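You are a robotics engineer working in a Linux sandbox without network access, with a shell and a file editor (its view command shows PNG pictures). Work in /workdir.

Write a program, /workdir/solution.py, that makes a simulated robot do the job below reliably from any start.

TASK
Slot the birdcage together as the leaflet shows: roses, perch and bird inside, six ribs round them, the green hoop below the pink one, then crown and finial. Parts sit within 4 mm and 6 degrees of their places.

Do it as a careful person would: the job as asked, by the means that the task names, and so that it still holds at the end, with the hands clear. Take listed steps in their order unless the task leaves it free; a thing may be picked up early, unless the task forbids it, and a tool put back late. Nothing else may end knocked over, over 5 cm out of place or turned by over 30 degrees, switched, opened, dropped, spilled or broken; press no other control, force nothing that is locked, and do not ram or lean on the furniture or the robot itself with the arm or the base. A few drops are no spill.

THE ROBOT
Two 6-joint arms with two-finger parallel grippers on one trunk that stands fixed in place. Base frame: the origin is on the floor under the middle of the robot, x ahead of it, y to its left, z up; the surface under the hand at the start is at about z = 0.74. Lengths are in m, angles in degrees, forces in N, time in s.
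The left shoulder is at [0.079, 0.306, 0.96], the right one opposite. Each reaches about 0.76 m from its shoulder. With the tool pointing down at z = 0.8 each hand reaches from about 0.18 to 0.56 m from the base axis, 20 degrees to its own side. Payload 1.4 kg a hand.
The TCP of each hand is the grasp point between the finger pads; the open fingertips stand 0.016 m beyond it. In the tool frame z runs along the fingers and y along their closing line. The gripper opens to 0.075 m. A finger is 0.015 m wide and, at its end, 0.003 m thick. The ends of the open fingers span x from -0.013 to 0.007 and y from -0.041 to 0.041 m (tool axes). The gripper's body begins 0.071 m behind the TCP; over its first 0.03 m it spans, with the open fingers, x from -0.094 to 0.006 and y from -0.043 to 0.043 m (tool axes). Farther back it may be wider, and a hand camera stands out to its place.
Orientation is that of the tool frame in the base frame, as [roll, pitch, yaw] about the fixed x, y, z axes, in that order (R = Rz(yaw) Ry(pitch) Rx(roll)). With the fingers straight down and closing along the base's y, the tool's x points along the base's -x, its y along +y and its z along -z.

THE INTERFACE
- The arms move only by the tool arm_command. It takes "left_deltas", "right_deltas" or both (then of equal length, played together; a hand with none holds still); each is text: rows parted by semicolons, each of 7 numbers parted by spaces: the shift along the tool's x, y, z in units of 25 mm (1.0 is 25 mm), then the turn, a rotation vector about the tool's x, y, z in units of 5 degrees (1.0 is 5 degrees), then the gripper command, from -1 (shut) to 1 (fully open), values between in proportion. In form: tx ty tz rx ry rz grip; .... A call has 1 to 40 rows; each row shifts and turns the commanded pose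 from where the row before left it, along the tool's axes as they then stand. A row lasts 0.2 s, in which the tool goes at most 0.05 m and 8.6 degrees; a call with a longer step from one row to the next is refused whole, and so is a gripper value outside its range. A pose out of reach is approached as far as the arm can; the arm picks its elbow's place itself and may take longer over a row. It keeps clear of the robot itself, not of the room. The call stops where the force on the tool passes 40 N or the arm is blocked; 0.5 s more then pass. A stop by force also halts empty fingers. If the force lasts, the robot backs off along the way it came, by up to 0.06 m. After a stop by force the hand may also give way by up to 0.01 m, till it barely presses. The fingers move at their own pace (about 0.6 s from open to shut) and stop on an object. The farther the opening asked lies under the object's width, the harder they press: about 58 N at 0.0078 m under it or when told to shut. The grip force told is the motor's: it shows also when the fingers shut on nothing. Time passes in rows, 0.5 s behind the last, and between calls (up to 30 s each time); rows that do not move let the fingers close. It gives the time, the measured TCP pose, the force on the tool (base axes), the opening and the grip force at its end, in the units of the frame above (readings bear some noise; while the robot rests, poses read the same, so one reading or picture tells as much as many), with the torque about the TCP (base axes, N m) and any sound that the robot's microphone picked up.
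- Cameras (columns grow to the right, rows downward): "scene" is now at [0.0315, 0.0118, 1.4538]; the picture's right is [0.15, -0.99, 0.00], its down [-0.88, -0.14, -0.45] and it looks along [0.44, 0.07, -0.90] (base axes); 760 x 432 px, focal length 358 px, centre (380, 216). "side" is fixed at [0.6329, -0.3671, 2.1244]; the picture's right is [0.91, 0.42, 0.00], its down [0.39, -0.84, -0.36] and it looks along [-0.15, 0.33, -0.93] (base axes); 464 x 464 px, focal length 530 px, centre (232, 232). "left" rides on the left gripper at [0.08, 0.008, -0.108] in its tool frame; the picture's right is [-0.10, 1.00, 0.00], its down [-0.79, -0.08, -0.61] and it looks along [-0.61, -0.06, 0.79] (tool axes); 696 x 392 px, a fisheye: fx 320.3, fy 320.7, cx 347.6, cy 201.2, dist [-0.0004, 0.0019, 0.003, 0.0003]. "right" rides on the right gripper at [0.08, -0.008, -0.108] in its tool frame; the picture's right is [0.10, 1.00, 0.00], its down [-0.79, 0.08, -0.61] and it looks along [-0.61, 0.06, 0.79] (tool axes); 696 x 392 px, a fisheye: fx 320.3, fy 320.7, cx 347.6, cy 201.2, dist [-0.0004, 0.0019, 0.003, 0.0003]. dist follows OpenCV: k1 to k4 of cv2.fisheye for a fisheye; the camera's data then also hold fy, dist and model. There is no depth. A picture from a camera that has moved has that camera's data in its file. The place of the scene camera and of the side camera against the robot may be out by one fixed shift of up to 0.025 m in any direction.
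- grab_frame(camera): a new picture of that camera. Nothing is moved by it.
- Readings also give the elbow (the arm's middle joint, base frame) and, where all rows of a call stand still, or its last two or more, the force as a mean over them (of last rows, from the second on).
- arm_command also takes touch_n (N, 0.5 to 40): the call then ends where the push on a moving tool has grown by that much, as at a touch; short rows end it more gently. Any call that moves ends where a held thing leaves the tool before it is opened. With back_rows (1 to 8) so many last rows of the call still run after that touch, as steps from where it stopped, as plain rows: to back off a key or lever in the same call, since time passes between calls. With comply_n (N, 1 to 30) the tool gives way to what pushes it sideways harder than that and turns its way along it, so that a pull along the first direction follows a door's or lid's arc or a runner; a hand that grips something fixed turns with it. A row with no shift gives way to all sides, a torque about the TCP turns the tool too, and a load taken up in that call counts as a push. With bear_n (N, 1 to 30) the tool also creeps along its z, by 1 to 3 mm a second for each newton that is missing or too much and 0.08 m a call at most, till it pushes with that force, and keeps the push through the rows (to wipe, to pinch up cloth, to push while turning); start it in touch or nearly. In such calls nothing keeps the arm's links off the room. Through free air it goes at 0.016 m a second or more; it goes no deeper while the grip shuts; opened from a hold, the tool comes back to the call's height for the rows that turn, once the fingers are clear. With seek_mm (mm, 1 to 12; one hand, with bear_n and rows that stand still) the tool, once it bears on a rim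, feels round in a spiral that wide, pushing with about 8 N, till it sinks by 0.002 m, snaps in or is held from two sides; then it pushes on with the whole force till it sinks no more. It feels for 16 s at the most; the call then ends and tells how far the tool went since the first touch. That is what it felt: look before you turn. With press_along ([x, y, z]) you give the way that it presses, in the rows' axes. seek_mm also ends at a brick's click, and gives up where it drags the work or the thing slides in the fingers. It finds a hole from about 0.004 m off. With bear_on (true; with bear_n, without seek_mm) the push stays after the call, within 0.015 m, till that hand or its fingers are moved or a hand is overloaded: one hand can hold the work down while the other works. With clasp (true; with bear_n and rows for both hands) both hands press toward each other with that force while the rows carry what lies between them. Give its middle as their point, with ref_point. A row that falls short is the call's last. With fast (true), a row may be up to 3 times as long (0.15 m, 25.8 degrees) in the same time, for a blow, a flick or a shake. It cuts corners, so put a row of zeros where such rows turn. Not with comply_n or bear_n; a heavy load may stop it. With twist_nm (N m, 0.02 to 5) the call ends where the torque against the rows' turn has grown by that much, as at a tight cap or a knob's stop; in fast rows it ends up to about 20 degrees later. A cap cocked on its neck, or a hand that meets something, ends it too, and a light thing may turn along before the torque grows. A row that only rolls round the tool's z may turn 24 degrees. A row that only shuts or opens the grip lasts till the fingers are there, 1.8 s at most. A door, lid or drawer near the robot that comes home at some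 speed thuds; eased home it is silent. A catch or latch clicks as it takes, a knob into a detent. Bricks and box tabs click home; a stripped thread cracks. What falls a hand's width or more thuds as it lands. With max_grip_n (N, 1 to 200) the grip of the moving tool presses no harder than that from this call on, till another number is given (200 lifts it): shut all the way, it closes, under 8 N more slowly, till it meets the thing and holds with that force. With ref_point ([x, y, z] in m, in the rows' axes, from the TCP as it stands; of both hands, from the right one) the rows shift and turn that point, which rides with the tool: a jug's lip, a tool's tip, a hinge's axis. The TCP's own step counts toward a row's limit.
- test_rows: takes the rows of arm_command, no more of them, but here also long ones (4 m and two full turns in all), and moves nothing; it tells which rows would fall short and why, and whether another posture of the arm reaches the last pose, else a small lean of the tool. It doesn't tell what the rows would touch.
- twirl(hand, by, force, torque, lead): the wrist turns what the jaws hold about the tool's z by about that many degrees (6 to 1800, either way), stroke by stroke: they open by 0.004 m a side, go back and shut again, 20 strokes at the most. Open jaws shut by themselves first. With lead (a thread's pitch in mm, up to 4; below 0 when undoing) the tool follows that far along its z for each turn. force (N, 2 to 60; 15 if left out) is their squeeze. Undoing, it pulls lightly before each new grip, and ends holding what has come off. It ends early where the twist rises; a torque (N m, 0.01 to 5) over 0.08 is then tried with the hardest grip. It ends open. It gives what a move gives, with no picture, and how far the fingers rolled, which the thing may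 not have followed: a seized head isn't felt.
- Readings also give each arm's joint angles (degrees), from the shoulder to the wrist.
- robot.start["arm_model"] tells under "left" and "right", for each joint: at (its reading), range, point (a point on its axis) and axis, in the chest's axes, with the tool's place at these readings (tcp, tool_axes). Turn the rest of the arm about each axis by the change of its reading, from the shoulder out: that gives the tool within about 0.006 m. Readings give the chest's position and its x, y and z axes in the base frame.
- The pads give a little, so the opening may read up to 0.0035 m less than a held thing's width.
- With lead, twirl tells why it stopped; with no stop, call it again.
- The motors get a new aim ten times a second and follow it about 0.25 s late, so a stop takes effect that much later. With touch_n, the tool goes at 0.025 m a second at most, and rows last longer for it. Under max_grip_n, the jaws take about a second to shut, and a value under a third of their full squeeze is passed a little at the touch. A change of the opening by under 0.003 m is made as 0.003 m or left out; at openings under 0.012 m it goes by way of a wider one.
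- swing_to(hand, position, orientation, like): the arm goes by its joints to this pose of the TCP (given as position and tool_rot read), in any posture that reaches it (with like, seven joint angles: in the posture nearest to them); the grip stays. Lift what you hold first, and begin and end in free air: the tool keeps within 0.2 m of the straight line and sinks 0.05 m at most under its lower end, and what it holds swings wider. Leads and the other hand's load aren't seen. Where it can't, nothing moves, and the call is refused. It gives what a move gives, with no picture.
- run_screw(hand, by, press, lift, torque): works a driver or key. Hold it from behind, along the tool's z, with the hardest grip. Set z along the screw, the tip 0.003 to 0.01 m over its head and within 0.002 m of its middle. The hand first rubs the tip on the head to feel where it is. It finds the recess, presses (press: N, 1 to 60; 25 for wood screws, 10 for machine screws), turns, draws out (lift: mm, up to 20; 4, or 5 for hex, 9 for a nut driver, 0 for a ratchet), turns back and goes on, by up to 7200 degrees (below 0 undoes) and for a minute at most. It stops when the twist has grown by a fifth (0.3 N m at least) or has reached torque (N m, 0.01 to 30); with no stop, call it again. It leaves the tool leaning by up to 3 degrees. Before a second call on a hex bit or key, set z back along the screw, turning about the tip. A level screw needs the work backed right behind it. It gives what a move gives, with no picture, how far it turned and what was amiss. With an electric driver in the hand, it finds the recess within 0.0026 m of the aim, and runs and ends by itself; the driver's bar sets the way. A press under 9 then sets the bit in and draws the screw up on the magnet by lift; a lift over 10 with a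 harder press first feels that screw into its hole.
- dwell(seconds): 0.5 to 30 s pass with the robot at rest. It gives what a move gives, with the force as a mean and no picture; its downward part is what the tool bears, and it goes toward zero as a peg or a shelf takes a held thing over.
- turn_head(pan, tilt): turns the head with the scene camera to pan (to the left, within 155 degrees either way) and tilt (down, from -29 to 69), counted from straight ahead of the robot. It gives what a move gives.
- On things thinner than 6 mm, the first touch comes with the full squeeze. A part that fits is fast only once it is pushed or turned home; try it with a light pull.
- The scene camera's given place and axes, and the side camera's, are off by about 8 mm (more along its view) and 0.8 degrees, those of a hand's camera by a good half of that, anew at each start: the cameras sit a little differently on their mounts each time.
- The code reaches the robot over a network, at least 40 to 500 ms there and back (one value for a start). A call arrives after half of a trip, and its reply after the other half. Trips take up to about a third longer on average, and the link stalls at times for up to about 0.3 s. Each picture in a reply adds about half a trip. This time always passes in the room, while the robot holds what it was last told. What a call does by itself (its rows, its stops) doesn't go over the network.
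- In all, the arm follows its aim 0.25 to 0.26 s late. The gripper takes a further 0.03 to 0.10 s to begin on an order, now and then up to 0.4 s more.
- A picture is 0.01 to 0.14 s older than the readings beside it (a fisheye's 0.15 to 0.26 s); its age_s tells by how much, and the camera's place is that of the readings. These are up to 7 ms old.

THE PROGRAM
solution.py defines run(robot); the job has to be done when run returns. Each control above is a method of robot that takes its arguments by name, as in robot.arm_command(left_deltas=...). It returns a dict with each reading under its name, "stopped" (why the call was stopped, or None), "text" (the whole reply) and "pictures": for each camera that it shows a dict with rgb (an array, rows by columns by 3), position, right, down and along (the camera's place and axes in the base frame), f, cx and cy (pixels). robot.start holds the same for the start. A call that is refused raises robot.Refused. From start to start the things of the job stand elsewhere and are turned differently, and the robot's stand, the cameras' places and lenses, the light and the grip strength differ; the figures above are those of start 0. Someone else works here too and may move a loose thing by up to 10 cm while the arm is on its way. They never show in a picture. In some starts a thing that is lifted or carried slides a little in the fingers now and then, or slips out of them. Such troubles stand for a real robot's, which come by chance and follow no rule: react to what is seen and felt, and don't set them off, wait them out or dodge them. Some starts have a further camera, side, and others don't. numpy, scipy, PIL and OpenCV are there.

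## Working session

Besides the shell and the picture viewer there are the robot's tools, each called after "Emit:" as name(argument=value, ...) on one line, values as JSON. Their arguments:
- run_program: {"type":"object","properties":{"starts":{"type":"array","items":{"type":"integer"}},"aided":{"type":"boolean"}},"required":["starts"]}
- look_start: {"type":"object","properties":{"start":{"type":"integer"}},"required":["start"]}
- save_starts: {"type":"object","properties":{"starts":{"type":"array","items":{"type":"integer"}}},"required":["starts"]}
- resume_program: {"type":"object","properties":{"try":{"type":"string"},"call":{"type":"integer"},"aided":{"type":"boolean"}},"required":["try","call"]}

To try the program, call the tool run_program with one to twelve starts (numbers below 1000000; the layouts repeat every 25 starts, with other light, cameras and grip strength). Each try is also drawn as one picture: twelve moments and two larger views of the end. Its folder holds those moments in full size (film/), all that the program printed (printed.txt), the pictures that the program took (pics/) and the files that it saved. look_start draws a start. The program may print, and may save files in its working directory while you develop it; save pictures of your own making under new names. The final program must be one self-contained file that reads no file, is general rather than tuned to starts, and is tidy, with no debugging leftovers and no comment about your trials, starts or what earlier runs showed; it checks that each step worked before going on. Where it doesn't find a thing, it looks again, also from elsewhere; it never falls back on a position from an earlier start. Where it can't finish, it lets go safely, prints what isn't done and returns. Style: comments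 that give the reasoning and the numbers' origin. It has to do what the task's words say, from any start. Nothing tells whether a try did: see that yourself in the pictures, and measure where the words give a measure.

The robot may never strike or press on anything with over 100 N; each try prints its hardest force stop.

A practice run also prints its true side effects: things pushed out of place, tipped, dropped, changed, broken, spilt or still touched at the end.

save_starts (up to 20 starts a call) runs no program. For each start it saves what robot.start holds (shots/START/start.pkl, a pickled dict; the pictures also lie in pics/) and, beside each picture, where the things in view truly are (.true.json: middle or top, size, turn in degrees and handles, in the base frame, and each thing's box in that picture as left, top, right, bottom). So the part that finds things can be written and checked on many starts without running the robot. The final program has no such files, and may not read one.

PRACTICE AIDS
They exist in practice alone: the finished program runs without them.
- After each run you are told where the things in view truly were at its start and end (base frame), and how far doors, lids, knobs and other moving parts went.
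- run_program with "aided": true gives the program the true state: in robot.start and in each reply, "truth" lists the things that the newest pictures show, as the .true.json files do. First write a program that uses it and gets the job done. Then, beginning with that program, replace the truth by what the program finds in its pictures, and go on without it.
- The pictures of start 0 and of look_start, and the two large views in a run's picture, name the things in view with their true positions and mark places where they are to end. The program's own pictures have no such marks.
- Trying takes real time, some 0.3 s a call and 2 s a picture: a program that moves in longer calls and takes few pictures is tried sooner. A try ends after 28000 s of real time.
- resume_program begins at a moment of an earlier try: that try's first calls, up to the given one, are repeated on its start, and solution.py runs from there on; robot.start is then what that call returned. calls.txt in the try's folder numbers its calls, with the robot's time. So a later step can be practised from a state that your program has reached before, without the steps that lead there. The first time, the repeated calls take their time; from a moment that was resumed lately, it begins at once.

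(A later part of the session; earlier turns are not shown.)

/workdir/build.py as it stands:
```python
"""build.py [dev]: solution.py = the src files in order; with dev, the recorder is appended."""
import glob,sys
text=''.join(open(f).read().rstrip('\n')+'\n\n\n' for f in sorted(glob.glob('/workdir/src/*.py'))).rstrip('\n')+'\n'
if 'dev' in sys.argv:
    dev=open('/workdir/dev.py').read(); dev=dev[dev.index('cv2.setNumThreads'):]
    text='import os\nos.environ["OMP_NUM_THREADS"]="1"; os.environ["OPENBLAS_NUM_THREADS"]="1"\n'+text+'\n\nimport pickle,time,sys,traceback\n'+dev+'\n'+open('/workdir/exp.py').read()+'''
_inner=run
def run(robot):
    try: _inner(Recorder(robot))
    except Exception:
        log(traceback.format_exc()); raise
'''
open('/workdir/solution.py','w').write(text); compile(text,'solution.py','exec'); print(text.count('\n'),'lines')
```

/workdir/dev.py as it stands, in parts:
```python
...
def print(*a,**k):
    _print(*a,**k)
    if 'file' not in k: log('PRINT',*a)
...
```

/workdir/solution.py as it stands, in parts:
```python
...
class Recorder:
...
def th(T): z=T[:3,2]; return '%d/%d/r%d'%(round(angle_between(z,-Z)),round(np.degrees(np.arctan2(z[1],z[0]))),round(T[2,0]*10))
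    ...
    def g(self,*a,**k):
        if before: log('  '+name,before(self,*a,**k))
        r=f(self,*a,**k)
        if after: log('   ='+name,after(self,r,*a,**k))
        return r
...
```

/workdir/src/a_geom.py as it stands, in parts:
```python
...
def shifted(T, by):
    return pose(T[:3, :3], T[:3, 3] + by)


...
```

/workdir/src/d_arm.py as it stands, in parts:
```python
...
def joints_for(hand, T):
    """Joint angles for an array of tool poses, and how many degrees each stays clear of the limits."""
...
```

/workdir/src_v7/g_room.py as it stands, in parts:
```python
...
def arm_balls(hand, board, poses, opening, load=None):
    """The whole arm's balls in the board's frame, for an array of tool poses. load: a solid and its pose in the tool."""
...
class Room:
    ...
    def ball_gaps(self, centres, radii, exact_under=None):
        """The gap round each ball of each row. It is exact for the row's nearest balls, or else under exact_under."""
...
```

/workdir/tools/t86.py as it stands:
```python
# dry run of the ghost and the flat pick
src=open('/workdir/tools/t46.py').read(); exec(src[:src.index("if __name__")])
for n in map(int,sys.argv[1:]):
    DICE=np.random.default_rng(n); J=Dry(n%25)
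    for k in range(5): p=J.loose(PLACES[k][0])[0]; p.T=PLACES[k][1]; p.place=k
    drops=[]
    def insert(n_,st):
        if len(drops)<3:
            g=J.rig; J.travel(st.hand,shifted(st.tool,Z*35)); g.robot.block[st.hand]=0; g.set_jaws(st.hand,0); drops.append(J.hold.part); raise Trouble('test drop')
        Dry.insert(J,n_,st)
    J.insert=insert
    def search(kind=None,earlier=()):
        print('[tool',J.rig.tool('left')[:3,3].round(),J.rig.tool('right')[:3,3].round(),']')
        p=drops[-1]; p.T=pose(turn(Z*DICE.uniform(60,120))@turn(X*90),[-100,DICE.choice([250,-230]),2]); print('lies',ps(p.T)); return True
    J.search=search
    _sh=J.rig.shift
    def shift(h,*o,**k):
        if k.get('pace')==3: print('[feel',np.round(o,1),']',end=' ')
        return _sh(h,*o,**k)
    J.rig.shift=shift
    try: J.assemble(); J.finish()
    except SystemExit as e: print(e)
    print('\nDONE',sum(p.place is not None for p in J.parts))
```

```bash
cd /workdir && export OMP_NUM_THREADS=1 OPENBLAS_NUM_THREADS=1; python - <<'E' 2>&1 | cut -c1-300 | tail -40
import sys
sys.argv=['x','5']
src=open('/workdir/tools/t86.py').read()
a=src.index('for n in map'); exec(src[:a])
_fw2=find_way
def find_way(*a):
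    r=_fw2(*a)
    if r is None and len(a)==7 and a[6]:
        room,hand,A,B,op,load,_=a
        ends,radii=arm_balls(hand,room.board,np.array([A,B]),op,load); g=room.ball_gaps(ends,radii,40)
        print('\nFAIL',hand,'A',A[:3,3].round(),th(A),joints_for(hand,room.board@A),'B',B[:3,3].round(),th(B),joints_for(hand,room.board@B))
        for e in (0,1): k=g[e].argmin(); print(' least',g[e,k].round(1),radii[k],ends[e,k].round())
        for up in (20,40,90,150):
            U=shifted(A,Z*up); c,_=arm_balls(hand,room.board,U[None],op,load); gg=room.ball_gaps(c,radii,40)[0]; k=gg.argmin(); print('  up',up,joints_for(hand,room.board@U)[1].round(),gg[k].round(1),radii[k],c[0,k].round())
        raise SystemExit
    return r
exec(src[a:])
E
```

```text
Traceback (most recent call last):
  File "<stdin>", line 17, in <module>
  File "<string>", line 1
    pictures']; BASE={h:View(PIC[h]) for h in HANDS}
            ^
SyntaxError: unterminated string literal (detected at line 1)
```

```bash
cd /workdir && export OMP_NUM_THREADS=1 OPENBLAS_NUM_THREADS=1; cat > tools/t87.py <<'E'
import sys
SRC=open('/workdir/tools/t86.py').read()
AT=SRC.index('for n in map'); exec(SRC[:AT])
_fw2=find_way
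def find_way(*a):
    r=_fw2(*a)
    if r is None and len(a)==7 and a[6]:
        room,hand,A,B,op,load,_=a
        ends,radii=arm_balls(hand,room.board,np.array([A,B]),op,load); g=room.ball_gaps(ends,radii,40)
        print('\nFAIL',hand,'A',A[:3,3].round(),th(A),joints_for(hand,room.board@A),'B',B[:3,3].round(),th(B),joints_for(hand,room.board@B))
        for e in (0,1): k=g[e].argmin(); print(' least',g[e,k].round(1),radii[k],ends[e,k].round())
        for up in (20,40,90,150):
            U=shifted(A,Z*up); c,_=arm_balls(hand,room.board,U[None],op,load); gg=room.ball_gaps(c,radii,40)[0]; k=gg.argmin(); print('  up',up,joints_for(hand,room.board@U)[1].round(),gg[k].round(1),radii[k],c[0,k].round())
        raise SystemExit
    return r
exec(SRC[AT:])
E
python tools/t87.py 5 8 2>&1 | cut -c1-300 | tail -40
```

```text
5 rib t4/0s: PICK r r w4 @[1,0,70] 45/0/r-7 o22 c1.1 Trying again, as test drop
[tool [-141.  415.  265.] [-144. -345.  265.] ]
lies [-100.  250.    2.] tilt 90.0 yaw 108.4
PICK r l w18 @[5,10,21] 45/18/r-7 o36 c4.8 [RRT 4 119 0s] [feel [[-0. -0. -8.]] ] -> meet 5.2 75/-80/r-8 r w4 @[-6,0,115] 52/91/r2 o22 c1.7 [RRT None None 3s] [HALF] [RRT 3 152 2s] [RRT 3 49 0s] Trying again, as test drop
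[tool [-141.  415.  265.] [-144. -345.  265.] ]
lies [-100.  250.    2.] tilt 90.0 yaw 65.1
PICK r l w18 @[5,10,21] 45/-25/r-7 o36 c5.1 [RRT 3 95 0s] [feel [[-0. -0. -8.]] ] -> meet 7.0 55/-80/r-4 r w4 @[1,0,96] 49/74/r3 o22 c4.2 [RRT None None 3s] [HALF] [RRT None None 3s] 
FAIL left A [-84. 248.  36.] 45/-25/r-7 (array([-13.48,  11.57, 161.23, -37.25,  -7.83,   7.91]), np.float64(13.600786743992927)) B [ -88. -126.   85.] 55/-80/r-4 (array([-47.77,  42.66, 101.53, -14.57, -25.91, -40.12]), np.float64(60.871858390233406))
 least 6.4 0.0 [ -7. 198.  35.]
 least 33.5 16.0 [-16. -55. 134.]
  up 20 15.0 7.1 0.0 [ -7. 198.  55.]
  up 40 16.0 6.5 0.0 [ -7. 198.  75.]
  up 90 22.0 5.3 0.0 [ -7. 198. 125.]
  up 150 33.0 7.9 0.0 [ 15. 190. 183.]


DONE 5
8 {'left': array([-2., -2.,  2., -2.,  2.,  3.]), 'right': array([-0., -2.,  7., -7.,  1., -0.])}

8 rib t4/0s: PICK r r w4 @[1,0,70] 45/0/r-7 o22 c1.1 Trying again, as test drop
[tool [-191.  463.  268.] [-189. -297.  268.] ]
lies [-100. -230.    2.] tilt 90.0 yaw 87.6
[RRT 3 95 0s] PICK r r w18 @[5,10,20] 30/-2/r-5 o36 c4.3 [RRT 3 105 1s] [feel [[-0. -0. -8.]] ] -> meet 8.8 75/40/r0 l w4 @[1,0,96] 26/-107/r4 o22 c5.6 [RRT 3 96 0s] Trying again, as test drop
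[RRT None None 2s] [HALF] [RRT 3 106 0s] [tool [-191.  463.  268.] [-189. -297.  268.] ]
lies [-100. -230.    2.] tilt 90.0 yaw 86.9
PICK r r w18 @[5,10,20] 30/-3/r-5 o36 c4.4 [RRT 3 102 1s] [feel [[-0. -0. -8.]] ] -> meet 10.8 75/40/r0 l w4 @[1,0,96] 25/-109/r4 o22 c7.6 Trying again, as test drop
[RRT None None 3s] [HALF] [tool [-191.  463.  268.] [-189. -297.  268.] ]
lies [-100.  250.    2.] tilt 90.0 yaw 84.2
PICK r l w18 @[5,10,21] 45/-6/r-7 o36 c4.1 [feel [[-0. -0. -8.]] ] -> meet 4.9 75/-80/r-8 r w4 @[-6,0,115] 54/90/r2 o22 c1.7 [RRT None None 3s] [HALF] [RRT None None 3s] 
FAIL left A [-84. 254.  36.] 45/-6/r-7 (array([-25.78,  21.11, 146.22, -30.59,  13.85, -14.28]), np.float64(28.77689115806308)) B [-80.  84. 128.] 75/-80/r-8 (array([-23.76,  30.45, 127.91, -42.62, -53.42,  -8.83]), np.float64(34.26472466467362))
 least 0.8 0.0 [-23. 236.  32.]
 least 31.4 16.0 [-48. 161. 156.]
  up 20 29.0 1.6 0.0 [-25. 240.  53.]
  up 40 31.0 1.3 0.0 [-23. 236.  72.]
  up 90 35.0 0.7 0.0 [ -7. 239. 123.]
  up 150 44.0 2.2 0.0 [ 22. 234. 180.]


DONE 5
```

```bash
cd /workdir && export OMP_NUM_THREADS=1 OPENBLAS_NUM_THREADS=1; timeout 300 python tools/t48.py 21s67 $(ls runs/021_start67/state* | sed 's/.*state0*//;s/.pkl//' | sed -n '3p;12p;25p') 2>&1 | cut -c1-200 | tail -24; rm -f runs/021_start76/shot*.pkl runs/021_start35/shot*.pkl; rm -rf runs/021_start76/pics runs/021_start35/pics; cp -r src src_v8; python build.py dev
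```

```text
== state 30 1 rose
shot 14 r; shot 15 r; measure 0.89 [True] [-214.6   18.9   36.7] tilt 6.6 yaw 1.1
shot 16 r; shot 17 l; measure 0.83 [True, True] [ 12.4 -24.4  45.3] tilt 1.0 yaw -89.7
shot 18 r; shot 19 l; measure 0.84 [True, True] [ 14.  -25.8  35. ] tilt 0.2 yaw -90.0
shot 20 r; shot 21 l; measure 0.80 [True, True] [ 14.5 -25.6  25.2] tilt 0.6 yaw -89.7
shot 22 r; shot 23 l; shot 27 l; shot 28 r; audit [('rose', False), ('rose', False)]

== state 126 4 bird
shot 50 l; shot 51 r; measure 0.83 [True, True] [ -85.7 -114.4  122.7] tilt 94.2 yaw -28.2
shot 52 r; shot 53 l; measure 0.76 [True, True] [ -85.9 -115.2  122.4] tilt 94.8 yaw -32.1
shot 54 r; shot 55 l; measure 0.57 [True, True] [ 0.2  0.4 93.5] tilt 0.3 yaw -70.3
shot 56 r; shot 57 l; measure 0.56 [True, True] [-0.2  0.5 85. ] tilt 0.1 yaw -69.8
shot 58 r; shot 59 l; measure 0.49 [True, True] [ 1.2 -0.7 74.2] tilt 2.1 yaw -69.5
shot 60 r; shot 61 l; shot 62 l; shot 63 r; audit [('rose', False), ('rose', False), ('rose', False), ('perch', False), ('bird', False)]

== state 299 8 rib
shot 120 l; shot 121 l; measure 0.78 [True] [-15.  283.   48.9] tilt 0.5 yaw 179.4
shot 122 l; shot 123 r; measure 0.60 [True, True] [-51.6 -30.4  53.7] tilt 0.5 yaw -149.8
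shot 124 l; shot 125 r; measure 0.68 [True, True] [-49.4 -28.7  46. ] tilt 0.1 yaw -149.9
shot 126 l; shot 127 r; measure 0.61 [True, True] [-49.9 -28.2  24.4] tilt 0.6 yaw -150.4
shot 128 l; shot 129 r; shot 130 l; shot 133 r; audit [('rose', False), ('rose', False), ('rose', False), ('perch', False), ('bird', False), ('rib', False), ('rib', False), ('rib', False), ('rib', Fal
2808 lines
```

Emit:
run_program(starts=[35,69,76,94])

```text
start 35: the program ran to its end; ended at 1182 s after 688 calls; force stops 0; side effects: none; picture: runs/022_start35/film.png
truly, at the start (base frame, m): small pink rose middle [0.262, 0.138, 0.756], turned 105.0 degrees; small pink rose middle [0.278, 0.062, 0.762], turned 115.0 degrees; small pink rose middle [0.359, 0.166, 0.762], turned 33.0 degrees; gilt perch middle [0.286, 0.229, 0.755], turned -162.0 degrees; blue wooden bird middle [0.364, 0.1, 0.757], turned -97.0 degrees; white cage rib middle [0.486, 0.295, 0.839], turned -180.0 degrees; white cage rib middle [0.486, 0.249, 0.839], turned -180.0 degrees; white cage rib middle [0.486, 0.203, 0.839], turned -180.0 degrees; white cage rib middle [0.486, 0.157, 0.839], turned -180.0 degrees; white cage rib middle [0.486, 0.111, 0.839], turned -180.0 degrees; white cage rib middle [0.486, 0.065, 0.839], turned -180.0 degrees; green hoop middle [0.495, -0.267, 0.757], turned -90.0 degrees; pink hoop middle [0.495, -0.446, 0.757], turned -90.0 degrees; gilt crown middle [0.339, -0.286, 0.756], turned 59.0 degrees; white finial middle [0.25, -0.129, 0.748], turned 56.0 degrees; teal craft board middle [0.45, -0.08, 0.753], turned -90.0 degrees
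truly, at the end (base frame, m): small pink rose middle [0.262, 0.138, 0.756], turned 105.0 degrees; small pink rose middle [0.278, 0.062, 0.762], turned 115.0 degrees; small pink rose middle [0.359, 0.166, 0.762], turned 33.0 degrees; gilt perch middle [0.286, 0.228, 0.755], turned -162.0 degrees; blue wooden bird middle [0.365, 0.099, 0.757], turned -97.0 degrees; white cage rib middle [0.397, -0.119, 0.748], turned 174.0 degrees; white cage rib middle [0.548, 0.097, 0.748], turned 161.0 degrees; white cage rib middle [0.522, -0.06, 0.844], turned 30.0 degrees; white cage rib middle [0.487, -0.122, 0.844], turned -91.0 degrees; white cage rib middle [0.522, -0.101, 0.844], turned -30.0 degrees; white cage rib middle [0.451, -0.06, 0.845], turned 150.0 degrees; green hoop middle [0.495, -0.267, 0.757], turned -90.0 degrees; pink hoop middle [0.495, -0.446, 0.757], turned -90.0 degrees; gilt crown middle [0.339, -0.286, 0.756], turned 59.0 degrees; white finial middle [0.25, -0.129, 0.748], turned 56.0 degrees; birdcage floor middle [0.486, -0.081, 0.758], turned -90.0 degrees
Trying again, as the fingers shut to 0 mm on the rib
Trying again, as test drop
Trying again, as test drop
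Trying again, as test drop
Trying again, as test drop
Trying again, as test drop
Trying again, as test drop
Trying again, as the left hand was stopped on its way: it is out of reach
Trying again, as the left hand was stopped on its way: it is out of reach
Trying again, as the rib is no longer where it was
Trying again, as the left hand met something on its way in to the rib
Trying again, as the rib has turned too far in the fingers
Trying again, as the rib has turned too far in the fingers
Trying again, as the rib doesn't come to stand over its place
Trying again, as the rib has turned too far in the fingers

start 69: the program ran to its end; ended at 1016 s after 440 calls; force stops 0; side effects: none; picture: runs/022_start69/film.png
truly, at the start (base frame, m): small pink rose middle [0.325, 0.101, 0.762], turned 119.0 degrees; small pink rose middle [0.324, 0.053, 0.762], turned 9.0 degrees; small pink rose middle [0.322, 0.178, 0.762], turned -63.0 degrees; gilt perch middle [0.304, -0.083, 0.751], turned 106.0 degrees; blue wooden bird middle [0.353, -0.226, 0.757], turned 59.0 degrees; white cage rib middle [0.537, 0.395, 0.839], turned 180.0 degrees; white cage rib middle [0.537, 0.349, 0.839], turned 180.0 degrees; white cage rib middle [0.537, 0.303, 0.839], turned 180.0 degrees; white cage rib middle [0.537, 0.257, 0.839], turned 180.0 degrees; white cage rib middle [0.537, 0.211, 0.839], turned 180.0 degrees; white cage rib middle [0.537, 0.165, 0.839], turned 180.0 degrees; green hoop middle [0.545, -0.167, 0.757], turned -90.0 degrees; pink hoop middle [0.545, -0.346, 0.757], turned -90.0 degrees; gilt crown middle [0.374, -0.287, 0.756], turned 140.0 degrees; white finial middle [0.327, -0.021, 0.766], turned 90.0 degrees; teal craft board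 middle [0.5, 0.02, 0.753], turned -90.0 degrees
truly, at the end (base frame, m): small pink rose middle [0.325, 0.101, 0.762], turned 119.0 degrees; small pink rose middle [0.324, 0.053, 0.762], turned 9.0 degrees; small pink rose middle [0.322, 0.178, 0.762], turned -63.0 degrees; gilt perch middle [0.304, -0.081, 0.751], turned 105.0 degrees; blue wooden bird middle [0.353, -0.226, 0.757], turned 59.0 degrees; white cage rib middle [0.571, -0.001, 0.844], turned -29.0 degrees; white cage rib middle [0.537, 0.349, 0.839], turned 180.0 degrees; white cage rib middle [0.612, 0.155, 0.748], turned 125.0 degrees; white cage rib middle [0.589, 0.102, 0.773], turned -153.0 degrees; white cage rib middle [0.434, -0.08, 0.751], turned -172.0 degrees; white cage rib middle [0.571, 0.041, 0.844], turned 30.0 degrees; green hoop middle [0.547, -0.163, 0.757], turned -87.0 degrees; pink hoop middle [0.545, -0.346, 0.757], turned -90.0 degrees; gilt crown middle [0.374, -0.287, 0.756], turned 140.0 degrees; white finial middle [0.327, -0.021, 0.766], turned 90.0 degrees
Trying again, as test drop
Trying again, as neither hand can get at the rib
Trying again, as test drop
Trying again, as the rib is no longer where it was
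Trying again, as neither hand can get at the rib
Trying again, as neither hand can get at the rib
Trying again, as neither hand can get at the rib
Trying again, as neither hand can get at the rib
Trying again, as abandoned
Trying again, as test drop
Trying again, as test drop
Trying again, as the rib is no longer where it was
Trying again, as the rib is no longer where it was
Trying again, as the rib is no longer where it was
Trying again, as the rib is no longer where it was
Trying again, as the rib is no longer where it was
Trying again, as the rib is no longer where it was
Trying again, as abandoned
Trying again, as test drop
Trying again, as the rib is no longer where it was

start 76: the program ran to its end; ended at 1087 s after 486 calls; force stops 0; side effects: none; picture: runs/022_start76/film.png
truly, at the start (base frame, m): small pink rose middle [0.348, 0.15, 0.762], turned 143.0 degrees; small pink rose middle [0.25, -0.008, 0.756], turned -30.0 degrees; small pink rose middle [0.255, 0.076, 0.749], turned -118.0 degrees; gilt perch middle [0.29, -0.045, 0.755], turned 0.0 degrees; blue wooden bird middle [0.313, -0.271, 0.757], turned 52.0 degrees; white cage rib middle [0.487, 0.295, 0.839], turned 180.0 degrees; white cage rib middle [0.487, 0.249, 0.839], turned 180.0 degrees; white cage rib middle [0.487, 0.203, 0.839], turned 180.0 degrees; white cage rib middle [0.487, 0.157, 0.839], turned 180.0 degrees; white cage rib middle [0.487, 0.111, 0.839], turned 180.0 degrees; white cage rib middle [0.487, 0.065, 0.839], turned 180.0 degrees; green hoop middle [0.495, -0.267, 0.757], turned -90.0 degrees; pink hoop middle [0.495, -0.446, 0.757], turned -90.0 degrees; gilt crown middle [0.29, -0.33, 0.756], turned -160.0 degrees; white finial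 middle [0.282, -0.098, 0.766], turned -122.0 degrees; teal craft board middle [0.45, -0.08, 0.753], turned -90.0 degrees
truly, at the end (base frame, m): small pink rose middle [0.348, 0.15, 0.762], turned 143.0 degrees; small pink rose middle [0.25, -0.008, 0.756], turned -30.0 degrees; small pink rose middle [0.255, 0.076, 0.749], turned -118.0 degrees; gilt perch middle [0.29, -0.045, 0.755], turned 0.0 degrees; blue wooden bird middle [0.313, -0.27, 0.757], turned 52.0 degrees; white cage rib middle [0.521, -0.101, 0.844], turned -30.0 degrees; white cage rib middle [0.449, -0.059, 0.844], turned 149.0 degrees; white cage rib middle [0.449, -0.101, 0.844], turned -151.0 degrees; white cage rib middle [0.484, -0.126, 0.849], turned -90.0 degrees; white cage rib middle [0.497, -0.053, 0.773], turned -11.0 degrees; white cage rib middle [0.521, -0.059, 0.844], turned 30.0 degrees; green hoop middle [0.495, -0.267, 0.757], turned -90.0 degrees; pink hoop middle [0.495, -0.446, 0.757], turned -90.0 degrees; gilt crown middle [0.29, -0.33, 0.756], turned -159.0 degrees; white finial middle [0.282, -0.098, 0.766], turned -122.0 degrees; birdcage floor middle [0.485, -0.08, 0.758], turned -90.0 degrees
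Trying again, as test drop
Trying again, as test drop
Trying again, as test drop
Trying again, as test drop
Trying again, as test drop
Trying again, as test drop
Trying again, as the rib sits 6 mm and 3 degrees off its place
Trying again, as the rib sits 6 mm and 3 degrees off its place
Trying again, as neither hand can get at the rib

start 94: the program ran to its end; ended at 1046 s after 529 calls; force stops 0; side effects: none; picture: runs/022_start94/film.png
truly, at the start (base frame, m): small pink rose middle [0.325, 0.101, 0.762], turned 119.0 degrees; small pink rose middle [0.324, 0.053, 0.762], turned 9.0 degrees; small pink rose middle [0.322, 0.178, 0.762], turned -63.0 degrees; gilt perch middle [0.304, -0.083, 0.751], turned 106.0 degrees; blue wooden bird middle [0.353, -0.226, 0.757], turned 59.0 degrees; white cage rib middle [0.537, 0.395, 0.839], turned 180.0 degrees; white cage rib middle [0.537, 0.349, 0.839], turned 180.0 degrees; white cage rib middle [0.537, 0.303, 0.839], turned 180.0 degrees; white cage rib middle [0.537, 0.257, 0.839], turned 180.0 degrees; white cage rib middle [0.537, 0.211, 0.839], turned 180.0 degrees; white cage rib middle [0.537, 0.165, 0.839], turned 180.0 degrees; green hoop middle [0.545, -0.167, 0.757], turned -90.0 degrees; pink hoop middle [0.545, -0.346, 0.757], turned -90.0 degrees; gilt crown middle [0.374, -0.287, 0.756], turned 140.0 degrees; white finial middle [0.327, -0.021, 0.766], turned 90.0 degrees; teal craft board middle [0.5, 0.02, 0.753], turned -90.0 degrees
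truly, at the end (base frame, m): small pink rose middle [0.506, 0.02, 0.778], turned 29.0 degrees; small pink rose middle [0.55, -0.005, 0.778], turned -7.0 degrees; small pink rose middle [0.55, 0.045, 0.778], turned -122.0 degrees; gilt perch middle [0.536, 0.02, 0.79], turned 125.0 degrees; blue wooden bird middle [0.536, 0.02, 0.834], turned -70.0 degrees; white cage rib middle [0.535, -0.021, 0.844], turned -90.0 degrees; white cage rib middle [0.499, 0.04, 0.844], turned 149.0 degrees; white cage rib middle [0.535, 0.062, 0.844], turned 90.0 degrees; white cage rib middle [0.5, -0.001, 0.844], turned -150.0 degrees; white cage rib middle [0.571, -0.001, 0.844], turned -30.0 degrees; white cage rib middle [0.571, 0.041, 0.844], turned 30.0 degrees; green hoop middle [0.536, 0.021, 0.809], turned -90.0 degrees; pink hoop middle [0.536, 0.019, 0.862], turned -90.0 degrees; gilt crown middle [0.537, 0.019, 0.936], turned 110.0 degrees; white finial middle [0.537, 0.018, 0.959], turned 90.0 degrees
Trying again, as the finial can't be made out in the fingers
The birdcage is together.
```

```bash
cd /workdir && du -sh .; diff -r src src_v8 && echo same; ls runs/022_start35 | head -5; for s in 35 69; do echo == $s; grep -nE "DROP|FILL|PRINT|CAGE|BOARD|SHORT|ABAND|  pick|=sight" runs/022_start$s/log.txt | cut -c1-190; done
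```

```text
2.9G	.
same
calls.pkl
calls.txt
film
film.png
log.txt
== 35
9:   49 FILL 5 rib t=7
11:   50   pick rib at [-13.9 374.8  20.1] tilt 0.1 yaw -179.9: l w4 @[3, 0, 74] 75/0/r-10 open 22.0 c3.2
14:   83    =sight True [ -9.9 379.4  19.6] tilt 1.4 yaw 179.6
20:   95 PRINT Trying again, as the fingers shut to 0 mm on the rib
23:   96   pick rib at [-13.9 144.9  20. ] tilt 0.1 yaw -179.9: r w4 @[1, 0, 70] 45/0/r-7 open 22.0 c1.1
26:  112    =sight True [-13.  145.7  20.2] tilt 0.4 yaw -179.0
36:  149 DROP at [-19.5  -2.8  72.6] tilt 23.0 yaw -131.4 axis 54
40:  158 PRINT Trying again, as test drop
48:  219      #31 arm l 7  F [ 0. -0. -0.] w 22.0/0N  SHORT row 5 (row 5: joint 4 at its end (1 is at the shoulder); short by 0.012 m and 2.0 degrees)
55:  266      #38 arm l 10  F [ 1. -1. -0.] w 74.6/0N  SHORT row 3 (row 3: joint 4 at its end (1 is at the shoulder); short by 0.011 m and 2.0 degrees)
66:  352      #49 arm l 8  F [-1.  0. -0.] w 74.6/0N  SHORT row 6 (row 6: joint 4 at its end (1 is at the shoulder); short by 0.032 m and 8.0 degrees)
73:  367   pick rib at [-14.  190.8  20.1] tilt 0.2 yaw -179.7: r w14 @[1, 1, 73] 60/90/r-9 open 32.0 c2.4
76:  388    =sight True [-14.6 189.7  20.4] tilt 0.5 yaw 178.4
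87:  425 DROP at [ -6.7 111.2  74.7] tilt 10.0 yaw 125.7
91:  434 PRINT Trying again, as test drop
96:  444   pick rib at [ -9.9 379.4  19.6] tilt 1.4 yaw 179.6: l w4 @[1, 0, 70] 46/0/r-7 open 22.0 c1.0
98:  454      #68 shot 22 l  [-13.1  -2.2   1.5  -0.5   0.2   0.2] BOARD MOVED [12.2  1.8  0.   0.   0.  -0.1]
99:  454    =sight True [-10.8 375.1  19.7] tilt 1.1 yaw -179.8
110:  506 DROP at [ 4.8 56.3 96.5] tilt 1.2 yaw 90.2
114:  516 PRINT Trying again, as test drop
119:  534   pick rib at [-13.6 328.6  20.3] tilt 0.4 yaw -179.6: l w4 @[1, 0, 45] 60/0/r-9 open 22.0 c1.2
122:  545    =sight True [-15.2 328.9  20.8] tilt 0.6 yaw 179.2
133:  600 DROP at [-14.7  55.1  76.3] tilt 4.6 yaw 90.3
137:  620 PRINT Trying again, as test drop
143:  633   pick rib at [-13.7 236.7  20.2] tilt 0.2 yaw -179.3: l w4 @[-3, 0, 95] 45/1/r-7 open 22.0 c1.1
147:  697    =sight True [-13.6 237.   20.5] tilt 0.2 yaw 179.8
156:  732 DROP at [ -4.9 185.3  60.1] tilt 8.8 yaw 148.2
160:  745 PRINT Trying again, as test drop
165:  756   pick rib at [-13.5 282.6  20.2] tilt 0.3 yaw -179.2: l w4 @[7, 0, 22] 45/1/r-7 open 22.0 c1.6
168:  769    =sight True [-13.9 283.2  20.3] tilt 0.3 yaw 180.0
178:  801 DROP at [ -4.9 250.8  81.1] tilt 4.7 yaw 166.5
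182:  814 PRINT Trying again, as test drop
186:  824      #118 shot 30 l  [12.3  1.8 -0.2 -0.   0.1  0.2] BOARD MOVED [-13.9  -2.3   0.    0.    0.   -0.2]
192:  837   pick rib at [ 48.5 212.5  13. ] tilt 85.2 yaw 24.3 axis -66: l w18 @[5, 10, 20] 35/-67/r-6 open 36.0 c2.8
195:  862    =sight True [ 34.  243.5  12.5] tilt 89.3 yaw -148.2 axis -58
197:  862   pick rib at [ 34.  243.5  12.5] tilt 89.3 yaw -148.2 axis -58: l w18 @[5, -10, 20] 34/-82/r-5 open 36.0 c3.0
200:  870    =sight True [ 33.4 244.6  13.3] tilt 88.5 yaw -148.3 axis -58
214:  946      #134 shot 36 l  [-4.6 11.7  1.9  0.5  0.3  0.6] BOARD MOVED [  5.1 -12.8   0.    0.    0.   -0.6]
231: 1046      #146 shot 40 r  [  4.5 -12.    1.3   0.2  -0.1  -1. ] BOARD MOVED [-4.  11.4  0.   0.   0.   1. ]
260: 1155 FILL 6 rib t=348
262: 1155   pick rib at [ 1.1 98.6 29.3] tilt 98.7 yaw 157.2 axis 68: l w18 @[5, 9, 20] 24/-119/r4 open 36.0 c7.4
264: 1178 PRINT Trying again, as the left hand was stopped on its way: it is out of reach
274: 1199   pick rib at [ 1.1 98.6 29.3] tilt 98.7 yaw 157.2 axis 68: l w18 @[5, 9, 20] 24/-119/r4 open 36.0 c9.8
276: 1209 PRINT Trying again, as the left hand was stopped on its way: it is out of reach
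280: 1222      #175 shot 54 l  [-13.2   6.  -15.7   1.4   1.6   0.1] BOARD MOVED [12.2 -5.7  0.   0.   0.  -0.1]
283: 1226      #177 shot 55 r  [13.1 -5.3 -0.3 -0.  -0.2  0.1] BOARD MOVED [-12.7   5.5   0.    0.    0.   -0. ]
286: 1227   pick rib at [ 1.1 98.6 29.3] tilt 98.7 yaw 157.2 axis 68: r w18 @[5, 10, 21] 36/71/r-6 open 36.0 c3.4
291: 1252    =sight True [ 0.8 97.9 27.8] tilt 99.0 yaw 158.0 axis 68
367: 1651 FILL 7 rib t=479
369: 1652   pick rib at [ 28.1 107.5  13.3] tilt 93.7 yaw 163.0 axis 73: l w12.5 @[2, 9, 60] 19/-98/r-3 open 30.5 c4.1
372: 1686    =sight False None
373: 1686 PRINT Trying again, as the rib is no longer where it was
376: 1699      #240 shot 80 l  [-31.4 -12.6 -23.4  -1.4   5.5   0.4] BOARD MOVED [26.1  9.5  0.   0.   0.   0.1]
377: 1701      #241 shot 81 r  [24.8  9.4 -0.2  0.  -0.1  0.1] BOARD MOVED [-24.5  -9.3   0.    0.    0.   -0.1]
390: 1748   pick rib at [ 38.9 105.7   6.2] tilt 79.8 yaw 99.4 axis 11: l w18 @[5, 9, 20] 26/-6/r-4 open 36.0 c3.2
393: 1760    =sight True [ 39.5 110.3   9. ] tilt 80.4 yaw 98.2 axis 9
460: 2125 FILL 8 rib t=600
462: 2126   pick rib at [ 1.1  6.9 32.6] tilt 93.0 yaw -51.7 axis 38: l w18 @[5, -9, 24] 30/15/r4 open 36.0 c10.1
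466: 2157    =sight True [-0.1  5.8 32.5] tilt 92.8 yaw -51.7 axis 38
471: 2185 PRINT Trying again, as the left hand met something on its way in to the rib
484: 2220   pick rib at [-0.1  5.8 32.5] tilt 92.8 yaw -51.7 axis 38: l w18 @[5, -9, 24] 30/12/r4 open 36.0 c10.2
489: 2245    =sight True [ 0.   5.3 31.4] tilt 91.8 yaw -51.6 axis 38
599: 3265 PRINT Trying again, as the rib has turned too far in the fingers
705: 4167 PRINT Trying again, as the rib has turned too far in the fingers
869: 5462 PRINT Trying again, as the rib doesn't come to stand over its place
965: 6001 PRINT Trying again, as the rib has turned too far in the fingers
== 69
9:   40 FILL 5 rib t=7
11:   42   pick rib at [-14.  144.8  20. ] tilt 0.2 yaw -179.6: r w4 @[5, 0, 50] 60/0/r-9 open 22.0 c2.5
14:   64    =sight True [-12.  145.5  19.5] tilt 1.4 yaw -179.5
25:  103 DROP at [-15.9 -13.8  72.5] tilt 22.3 yaw -113.7 axis 59
29:  113 PRINT Trying again, as test drop
53:  246    =sight True [ 9.5 -8.3 27.6] tilt 90.3 yaw -37.4 axis 53
54:  246 PRINT Trying again, as neither hand can get at the rib
57:  247   pick rib at [ 9.5 -8.3 27.6] tilt 90.3 yaw -37.4 axis 53: r w18 @[5, -10, 21] 45/53/r-7 open 24.0 c8.8
61:  267    =sight True [ 8.7 -9.3 27.6] tilt 90.2 yaw -37.6 axis 52
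112:  480 FILL 6 rib t=148
114:  480   pick rib at [-14.1 190.8  20.1] tilt 0.2 yaw -179.7: r w4 @[3, 0, 74] 75/0/r-10 open 22.0 c3.2
120:  512    =sight True [-12.8 191.3  19.8] tilt 1.2 yaw -179.4
132:  556 DROP at [ 26.9  -9.9 249.1] tilt 8.2 yaw -108.2
136:  568 PRINT Trying again, as test drop
161:  684   pick rib at [ 58.6 -77.5  26.6] tilt 89.4 yaw 142.6 axis 53: r w18 @[5, 10, 21] 46/55/r-7 open 36.0 c5.5
164:  697    =sight False None
165:  697 PRINT Trying again, as the rib is no longer where it was
201:  879    =sight True [ 93.  -43.    4.3] tilt 86.2 yaw 146.4 axis 57
202:  879 PRINT Trying again, as neither hand can get at the rib
218:  911    =sight True [ 95.3 -40.6   2.2] tilt 90.1 yaw 141.3 axis 51
219:  911 PRINT Trying again, as neither hand can get at the rib
235:  938    =sight True [ 94.9 -41.3   2.4] tilt 90.2 yaw 141.2 axis 51
236:  938 PRINT Trying again, as neither hand can get at the rib
252:  961    =sight True [ 95.  -41.6   2.3] tilt 90.2 yaw 141.4 axis 51
253:  961 PRINT Trying again, as neither hand can get at the rib
263:  973   pick rib at [ 95.  -41.6   2.3] tilt 90.2 yaw 141.4 axis 51: r w18 @[5, 10, 21] 45/51/r-7 open 24.0 c78.8
266:  983    =sight True [ 94.6 -41.    2.5] tilt 90.2 yaw 141.4 axis 51
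284: 1056    =sight True [-106.1 -177.6    4.7] tilt 90.1 yaw -172.1 axis 98
286: 1056 ABANDONED [-106.1 -177.6    4.7] tilt 90.1 yaw -172.1 axis 98
287: 1056 PRINT Trying again, as abandoned
296: 1069   pick rib at [-13.8 375.1  20.1] tilt 0.1 yaw -179.8: l w4 @[-32, 0, 150] 30/0/r-5 open 22.0 c2.8
299: 1083    =sight True [-14.3 375.3  20. ] tilt 0.4 yaw 179.9
312: 1169 DROP at [ -74.9 -184.1  227.9] tilt 76.2 yaw 37.2 axis 129
316: 1179 PRINT Trying again, as test drop
333: 1230   pick rib at [ -69.9 -155.5   17.4] tilt 89.5 yaw -138.3 axis -48: l w18 @[5, -10, 21] 46/-52/r-7 open 36.0 c3.9
337: 1246    =sight True [ -72.  -153.5   17.1] tilt 90.2 yaw -138.6 axis -49
364: 1364    =sight True [-145.1  323.7    4.3] tilt 85.6 yaw -164.4 axis -74
366: 1364   pick rib at [-145.1  323.7    4.3] tilt 85.6 yaw -164.4 axis -74: l w18 @[5, -10, 21] 50/-80/r-8 open 36.0 c4.7
369: 1372    =sight True [-145.9  324.7    4.3] tilt 83.6 yaw -164.8 axis -74
421: 1610 FILL 7 rib t=510
423: 1610   pick rib at [-13.7 237.   20.1] tilt 0.3 yaw -179.4: l w4 @[1, 0, 45] 60/1/r-9 open 22.0 c1.1
426: 1624    =sight True [-13.8 237.2  20.1] tilt 0.3 yaw 179.8
436: 1681 DROP at [-36.   34.8  76.7] tilt 8.5 yaw -153.8
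440: 1691 PRINT Trying again, as test drop
466: 1805   pick rib at [148.9 165.7  -1.1] tilt 89.0 yaw 110.4 axis -160: l w14 @[1, -10, 77] 29/21/r-5 open 32.0 c5.9
469: 1818    =sight False None
470: 1818 PRINT Trying again, as the rib is no longer where it was
496: 1961   pick rib at [154.3 166.8  -0.5] tilt 88.9 yaw 108.8 axis -161: l w12.5 @[2, -10, 60] 29/20/r-5 open 30.5 c6.3
499: 1974    =sight False None
500: 1974 PRINT Trying again, as the rib is no longer where it was
526: 2107   pick rib at [152.5 166.4  -0.1] tilt 89.6 yaw 109.0 axis -161: l w12.5 @[2, -10, 60] 30/19/r-5 open 30.5 c8.3
529: 2121    =sight False None
530: 2121 PRINT Trying again, as the rib is no longer where it was
556: 2249   pick rib at [150.6 168.8  -2.5] tilt 88.3 yaw 110.7 axis -159: l w14 @[1, -10, 76] 43/19/r-7 open 32.0 c11.4
559: 2270    =sight False None
560: 2270 PRINT Trying again, as the rib is no longer where it was
586: 2428   pick rib at [144.9 166.7  -1.8] tilt 88.9 yaw 112.6 axis -157: l w14 @[1, -10, 77] 29/16/r-5 open 32.0 c9.4
589: 2443    =sight False None
590: 2443 PRINT Trying again, as the rib is no longer where it was
616: 2588   pick rib at [153.7 163.2   1.4] tilt 90.1 yaw 107.0 axis -163: l w12.5 @[2, -10, 60] 30/18/r-5 open 30.5 c11.2
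619: 2604    =sight False None
620: 2604 PRINT Trying again, as the rib is no longer where it was
646: 2741 ABANDONED [153.3 167.8  -1.4] tilt 87.9 yaw 110.6 axis -159
647: 2741 PRINT Trying again, as abandoned
656: 2752   pick rib at [-13.8 282.8  20.2] tilt 0.2 yaw -179.8: l w4 @[1, 0, 70] 45/0/r-7 open 22.0 c1.1
659: 2769    =sight True [-14.7 283.3  20.5] tilt 0.0 yaw 179.6
670: 2828 DROP at [-14.3  81.6  88.4] tilt 8.6 yaw -159.4
674: 2839 PRINT Trying again, as test drop
696: 2923   pick rib at [ -7.7 111.   19.2] tilt 78.9 yaw 131.0 axis 41: l w12.5 @[2, -1, 56] 41/44/r-7 open 30.5 c2.5
700: 2951    =sight False None
701: 2951 PRINT Trying again, as the rib is no longer where it was
```

View /workdir/runs/022_start94/film.png

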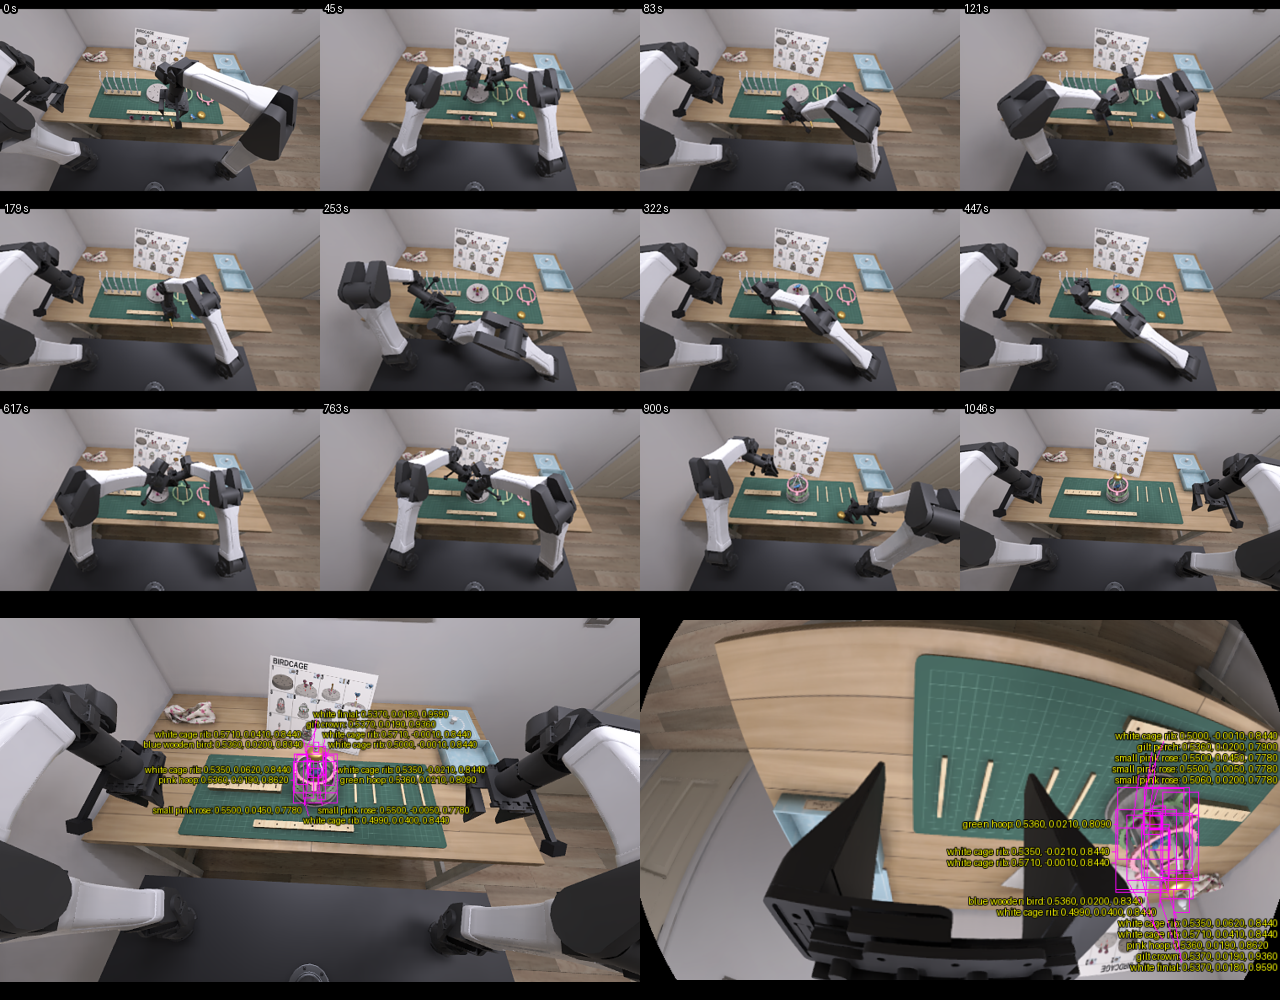

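```bash
cd /workdir && sed -n 1,22p runs/022_start35/log.txt | cut -c1-200; echo ...; grep -nE "shot [0-9]+ l" runs/022_start35/log.txt | cut -c1-150 | head -60
```

```text
    7 board [486.6 -91.4 743.7] tilt 0.0 yaw -0.7
    7   search None
   17      #1 arm l 4  F [-1. -2. -1.] w 75.0/0N 
   21      #2 arm r 8  F [1. 0. 0.] w 75.0/0N 
   24      #3 shot 1 l  [-1.5 -2.6  0.2  0.1 -0.2 -0. ] 
   27      #4 shot 2 r  [ 1.5 -0.8  0.9  0.6 -0.5 -0.1] 
   29      #5 shot 3 s   
   49    =search lost []
   49 FILL 5 rib t=7
   49   fetch  [state 5] t=7
   50   pick rib at [-13.9 374.8  20.1] tilt 0.1 yaw -179.9: l w4 @[3, 0, 74] 75/0/r-10 open 22.0 c3.2
   78      #6 arm l 13  F [-0.  0. -0.] w 22.1/0N 
   83      #8 shot 5 l  [ 6.3 -4.2  0.9 -1.9 -0.9 -0.3] 
   83    =sight True [ -9.9 379.4  19.6] tilt 1.4 yaw 179.6
   85      #9 arm l 1  F [ 0. -0.  0.] w 22.1/0N 
   89      #10 arm l 8 {'touch_n': 10} F [-0. -0.  1.] w 22.1/0N 
   91      #11 arm l 1 {'max_grip_n': 200} F [ 0.  0. -0.] w 0.0/42N 
   93      #12 arm l 1 {'max_grip_n': 200} F [ 0. -0. -0.] w 22.0/0N 
   95      #13 arm l 3  F [ 0. -0. -0.] w 22.0/0N 
   95 PRINT Trying again, as the fingers shut to 0 mm on the rib
   95   audit  [state 13] t=33
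   95   fetch  [state 13] t=33
...
5:   24      #3 shot 1 l  [-1.5 -2.6  0.2  0.1 -0.2 -0. ] 
13:   83      #8 shot 5 l  [ 6.3 -4.2  0.9 -1.9 -0.9 -0.3] 
45:  178      #28 shot 8 l  [ 3.3 -0.3 -1.8  0.3 -0.6 -0.1] 
52:  244      #35 shot 12 l  [-0.5  0.4 -0.6  0.2 -0.1 -0. ] 
59:  291      #42 shot 15 l  [-2.4 -1.9 -0.5  0.1  0.4  0.2] 
63:  326      #46 shot 17 l  [-0.9 -0.1  0.2  0.1  0.3 -1.2] 
98:  454      #68 shot 22 l  [-13.1  -2.2   1.5  -0.5   0.2   0.2] BOARD MOVED [12.2  1.8  0.   0.   0.  -0.1]
105:  473      #74 shot 23 l  [ 0.1 -0.  -1.1 -0.   0.   0.1] 
121:  545      #82 shot 24 l  [-5.   2.   3.4 -0.2  0.3  0.2] 
127:  569      #87 shot 25 l  [ 0.4  0.  -1.  -0.1  0.  -0. ] 
146:  697      #94 shot 26 l  [ 2.2  1.1  1.2 -0.1 -0.1 -0.1] 
151:  719      #98 shot 27 l  [ 0.5 -0.2 -0.9 -0.  -0.  -0.1] 
167:  768      #106 shot 28 l  [-0.4  0.7  2.6  0.1 -0.  -0.1] 
173:  791      #111 shot 29 l  [-0.4  0.7 -1.3 -0.   0.1  0.1] 
186:  824      #118 shot 30 l  [12.3  1.8 -0.2 -0.   0.1  0.2] BOARD MOVED [-13.9  -2.3   0.    0.    0.   -0.2]
194:  861      #122 shot 33 l  [-8.3 -0.9  1.5  0.2 -0.3 -0.1] 
199:  870      #124 shot 34 l  [ 1.8  0.1  1.5  0.1 -0.7  0. ] 
207:  901      #131 shot 35 l  [-4.6 -0.5 -3.6  0.   0.7 -0.1] 
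214:  946      #134 shot 36 l  [-4.6 11.7  1.9  0.5  0.3  0.6] BOARD MOVED [  5.1 -12.8   0.    0.    0.   -0.6]
223:  976      #142 shot 39 l  [-0.5  0.5 -0.   0.2  0.1 -0.1] 
232: 1049      #147 shot 41 l  [ 0.4 -0.4  0.4  0.1 -0.2  0.4] 
238: 1070      #152 shot 43 l  [-0.1 -0.  -0.1  0.  -0.   0. ] 
245: 1111      #157 shot 45 l  [-0.1  0.  -0.  -0.  -0.   0. ] 
250: 1128      #161 shot 47 l  [-0.1 -0.1 -0.  -0.  -0.  -0. ] 
256: 1143      #164 shot 48 l  [-1.8 -1.5  0.3 -0.2  0.3  0.1] 
268: 1188      #169 shot 51 l  [-4.6  0.8 -2.   0.1  0.2  0.6] 
280: 1222      #175 shot 54 l  [-13.2   6.  -15.7   1.4   1.6   0.1] BOARD MOVED [12.2 -5.7  0.   0.   0.  -0.1]
305: 1343      #191 shot 59 l  [-7.2 -2.1  1.7 -0.4 -0.3  0.1] 
313: 1376      #198 shot 60 l  [-1.1  0.2  0.4 -0.  -0.1  0.1] 
322: 1441      #203 shot 62 l  [-3.3  4.3  0.   0.1  0.4  0.4] 
331: 1475      #211 shot 65 l  [-1.1 -0.1  0.2 -0.  -0.1 -0.1] 
340: 1532      #216 shot 67 l  [ 0.4 -0.9  0.9 -0.  -0.2  0. ] 
345: 1551      #220 shot 69 l  [-0.1 -0.1 -0.1 -0.  -0.   0. ] 
352: 1598      #225 shot 71 l  [-0.1 -0.  -0.  -0.  -0.   0. ] 
357: 1618      #229 shot 73 l  [ 0. -0. -0. -0. -0.  0.] 
363: 1638      #232 shot 74 l  [-1.3 -0.6  0.2 -0.1  0.2  0.1] 
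371: 1685      #237 shot 78 l  NOT LOCATED 
376: 1699      #240 shot 80 l  [-31.4 -12.6 -23.4  -1.4   5.5   0.4] BOARD MOVED [26.1  9.5  0.   0.   0.   0.1]
383: 1738      #245 shot 84 l  [ 4.3 -3.2 18.5 -1.2 -2.3 -0.2] 
392: 1760      #249 shot 86 l  [ 0.1 -2.9  7.5 -0.6 -0.9 -0.3] 
400: 1793      #256 shot 87 l  [-0.5  1.   0.2 -0.  -0.1  0. ] 
407: 1868      #260 shot 88 l  [-3.4  6.5 -0.9  0.4 -0.3  0.5] 
414: 1882      #264 shot 90 l  [-0.1  0.4 -0.1 -0.  -0.   0. ] 
423: 1916      #272 shot 93 l  [ 0.6  0.9 -0.3  0.1 -0.   0.1] 
432: 1993      #277 shot 95 l  [-1.6 -1.5  1.6 -0.  -0.1 -0.1] 
438: 2017      #282 shot 97 l  [ 0. -0. -0. -0. -0.  0.] 
445: 2069      #287 shot 99 l  [ 0.  0. -0. -0. -0.  0.] 
450: 2093      #291 shot 101 l  [ 0.  0.  0. -0. -0.  0.] 
456: 2112      #294 shot 102 l  [ 2.1  0.3  5.8  0.3 -1.3 -0.1] 
465: 2157      #298 shot 105 l  [ 2.1 -7.9 16.6 -1.6 -1.4 -0.1] 
476: 2208      #304 shot 106 l  [ 0.2  0.  -1.8  0.2 -0.1 -0. ] 
488: 2245      #309 shot 108 l  [ -4.4   5.5 -10.9   1.3   1.    0.4] 
498: 2307      #318 shot 109 l  [-3.9  3.8 -6.5  0.8  0.1 -0.2] 
506: 2396      #321 shot 110 l  [-0.3 -1.   0.  -0.  -0.2  0.2] 
515: 2433      #329 shot 113 l  [ 0.2 -0.9 -0.1 -0.  -0.  -0.1] 
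524: 2488      #334 shot 115 l  [-1.8 -0.4 -3.   0.1  0.1 -0. ] 
528: 2510      #337 shot 117 l  [-0.  -0.1  0.8 -0.  -0.   0. ] 
535: 2618      #342 shot 119 l  [-0.1  0.   0.1 -0.  -0.   0. ] 
539: 2645      #345 shot 121 l  [-0.1  0.   0.1 -0.  -0.   0. ] 
546: 2746      #350 shot 123 l  [-0.1  0.  -0.  -0.   0.  -0. ] 
```

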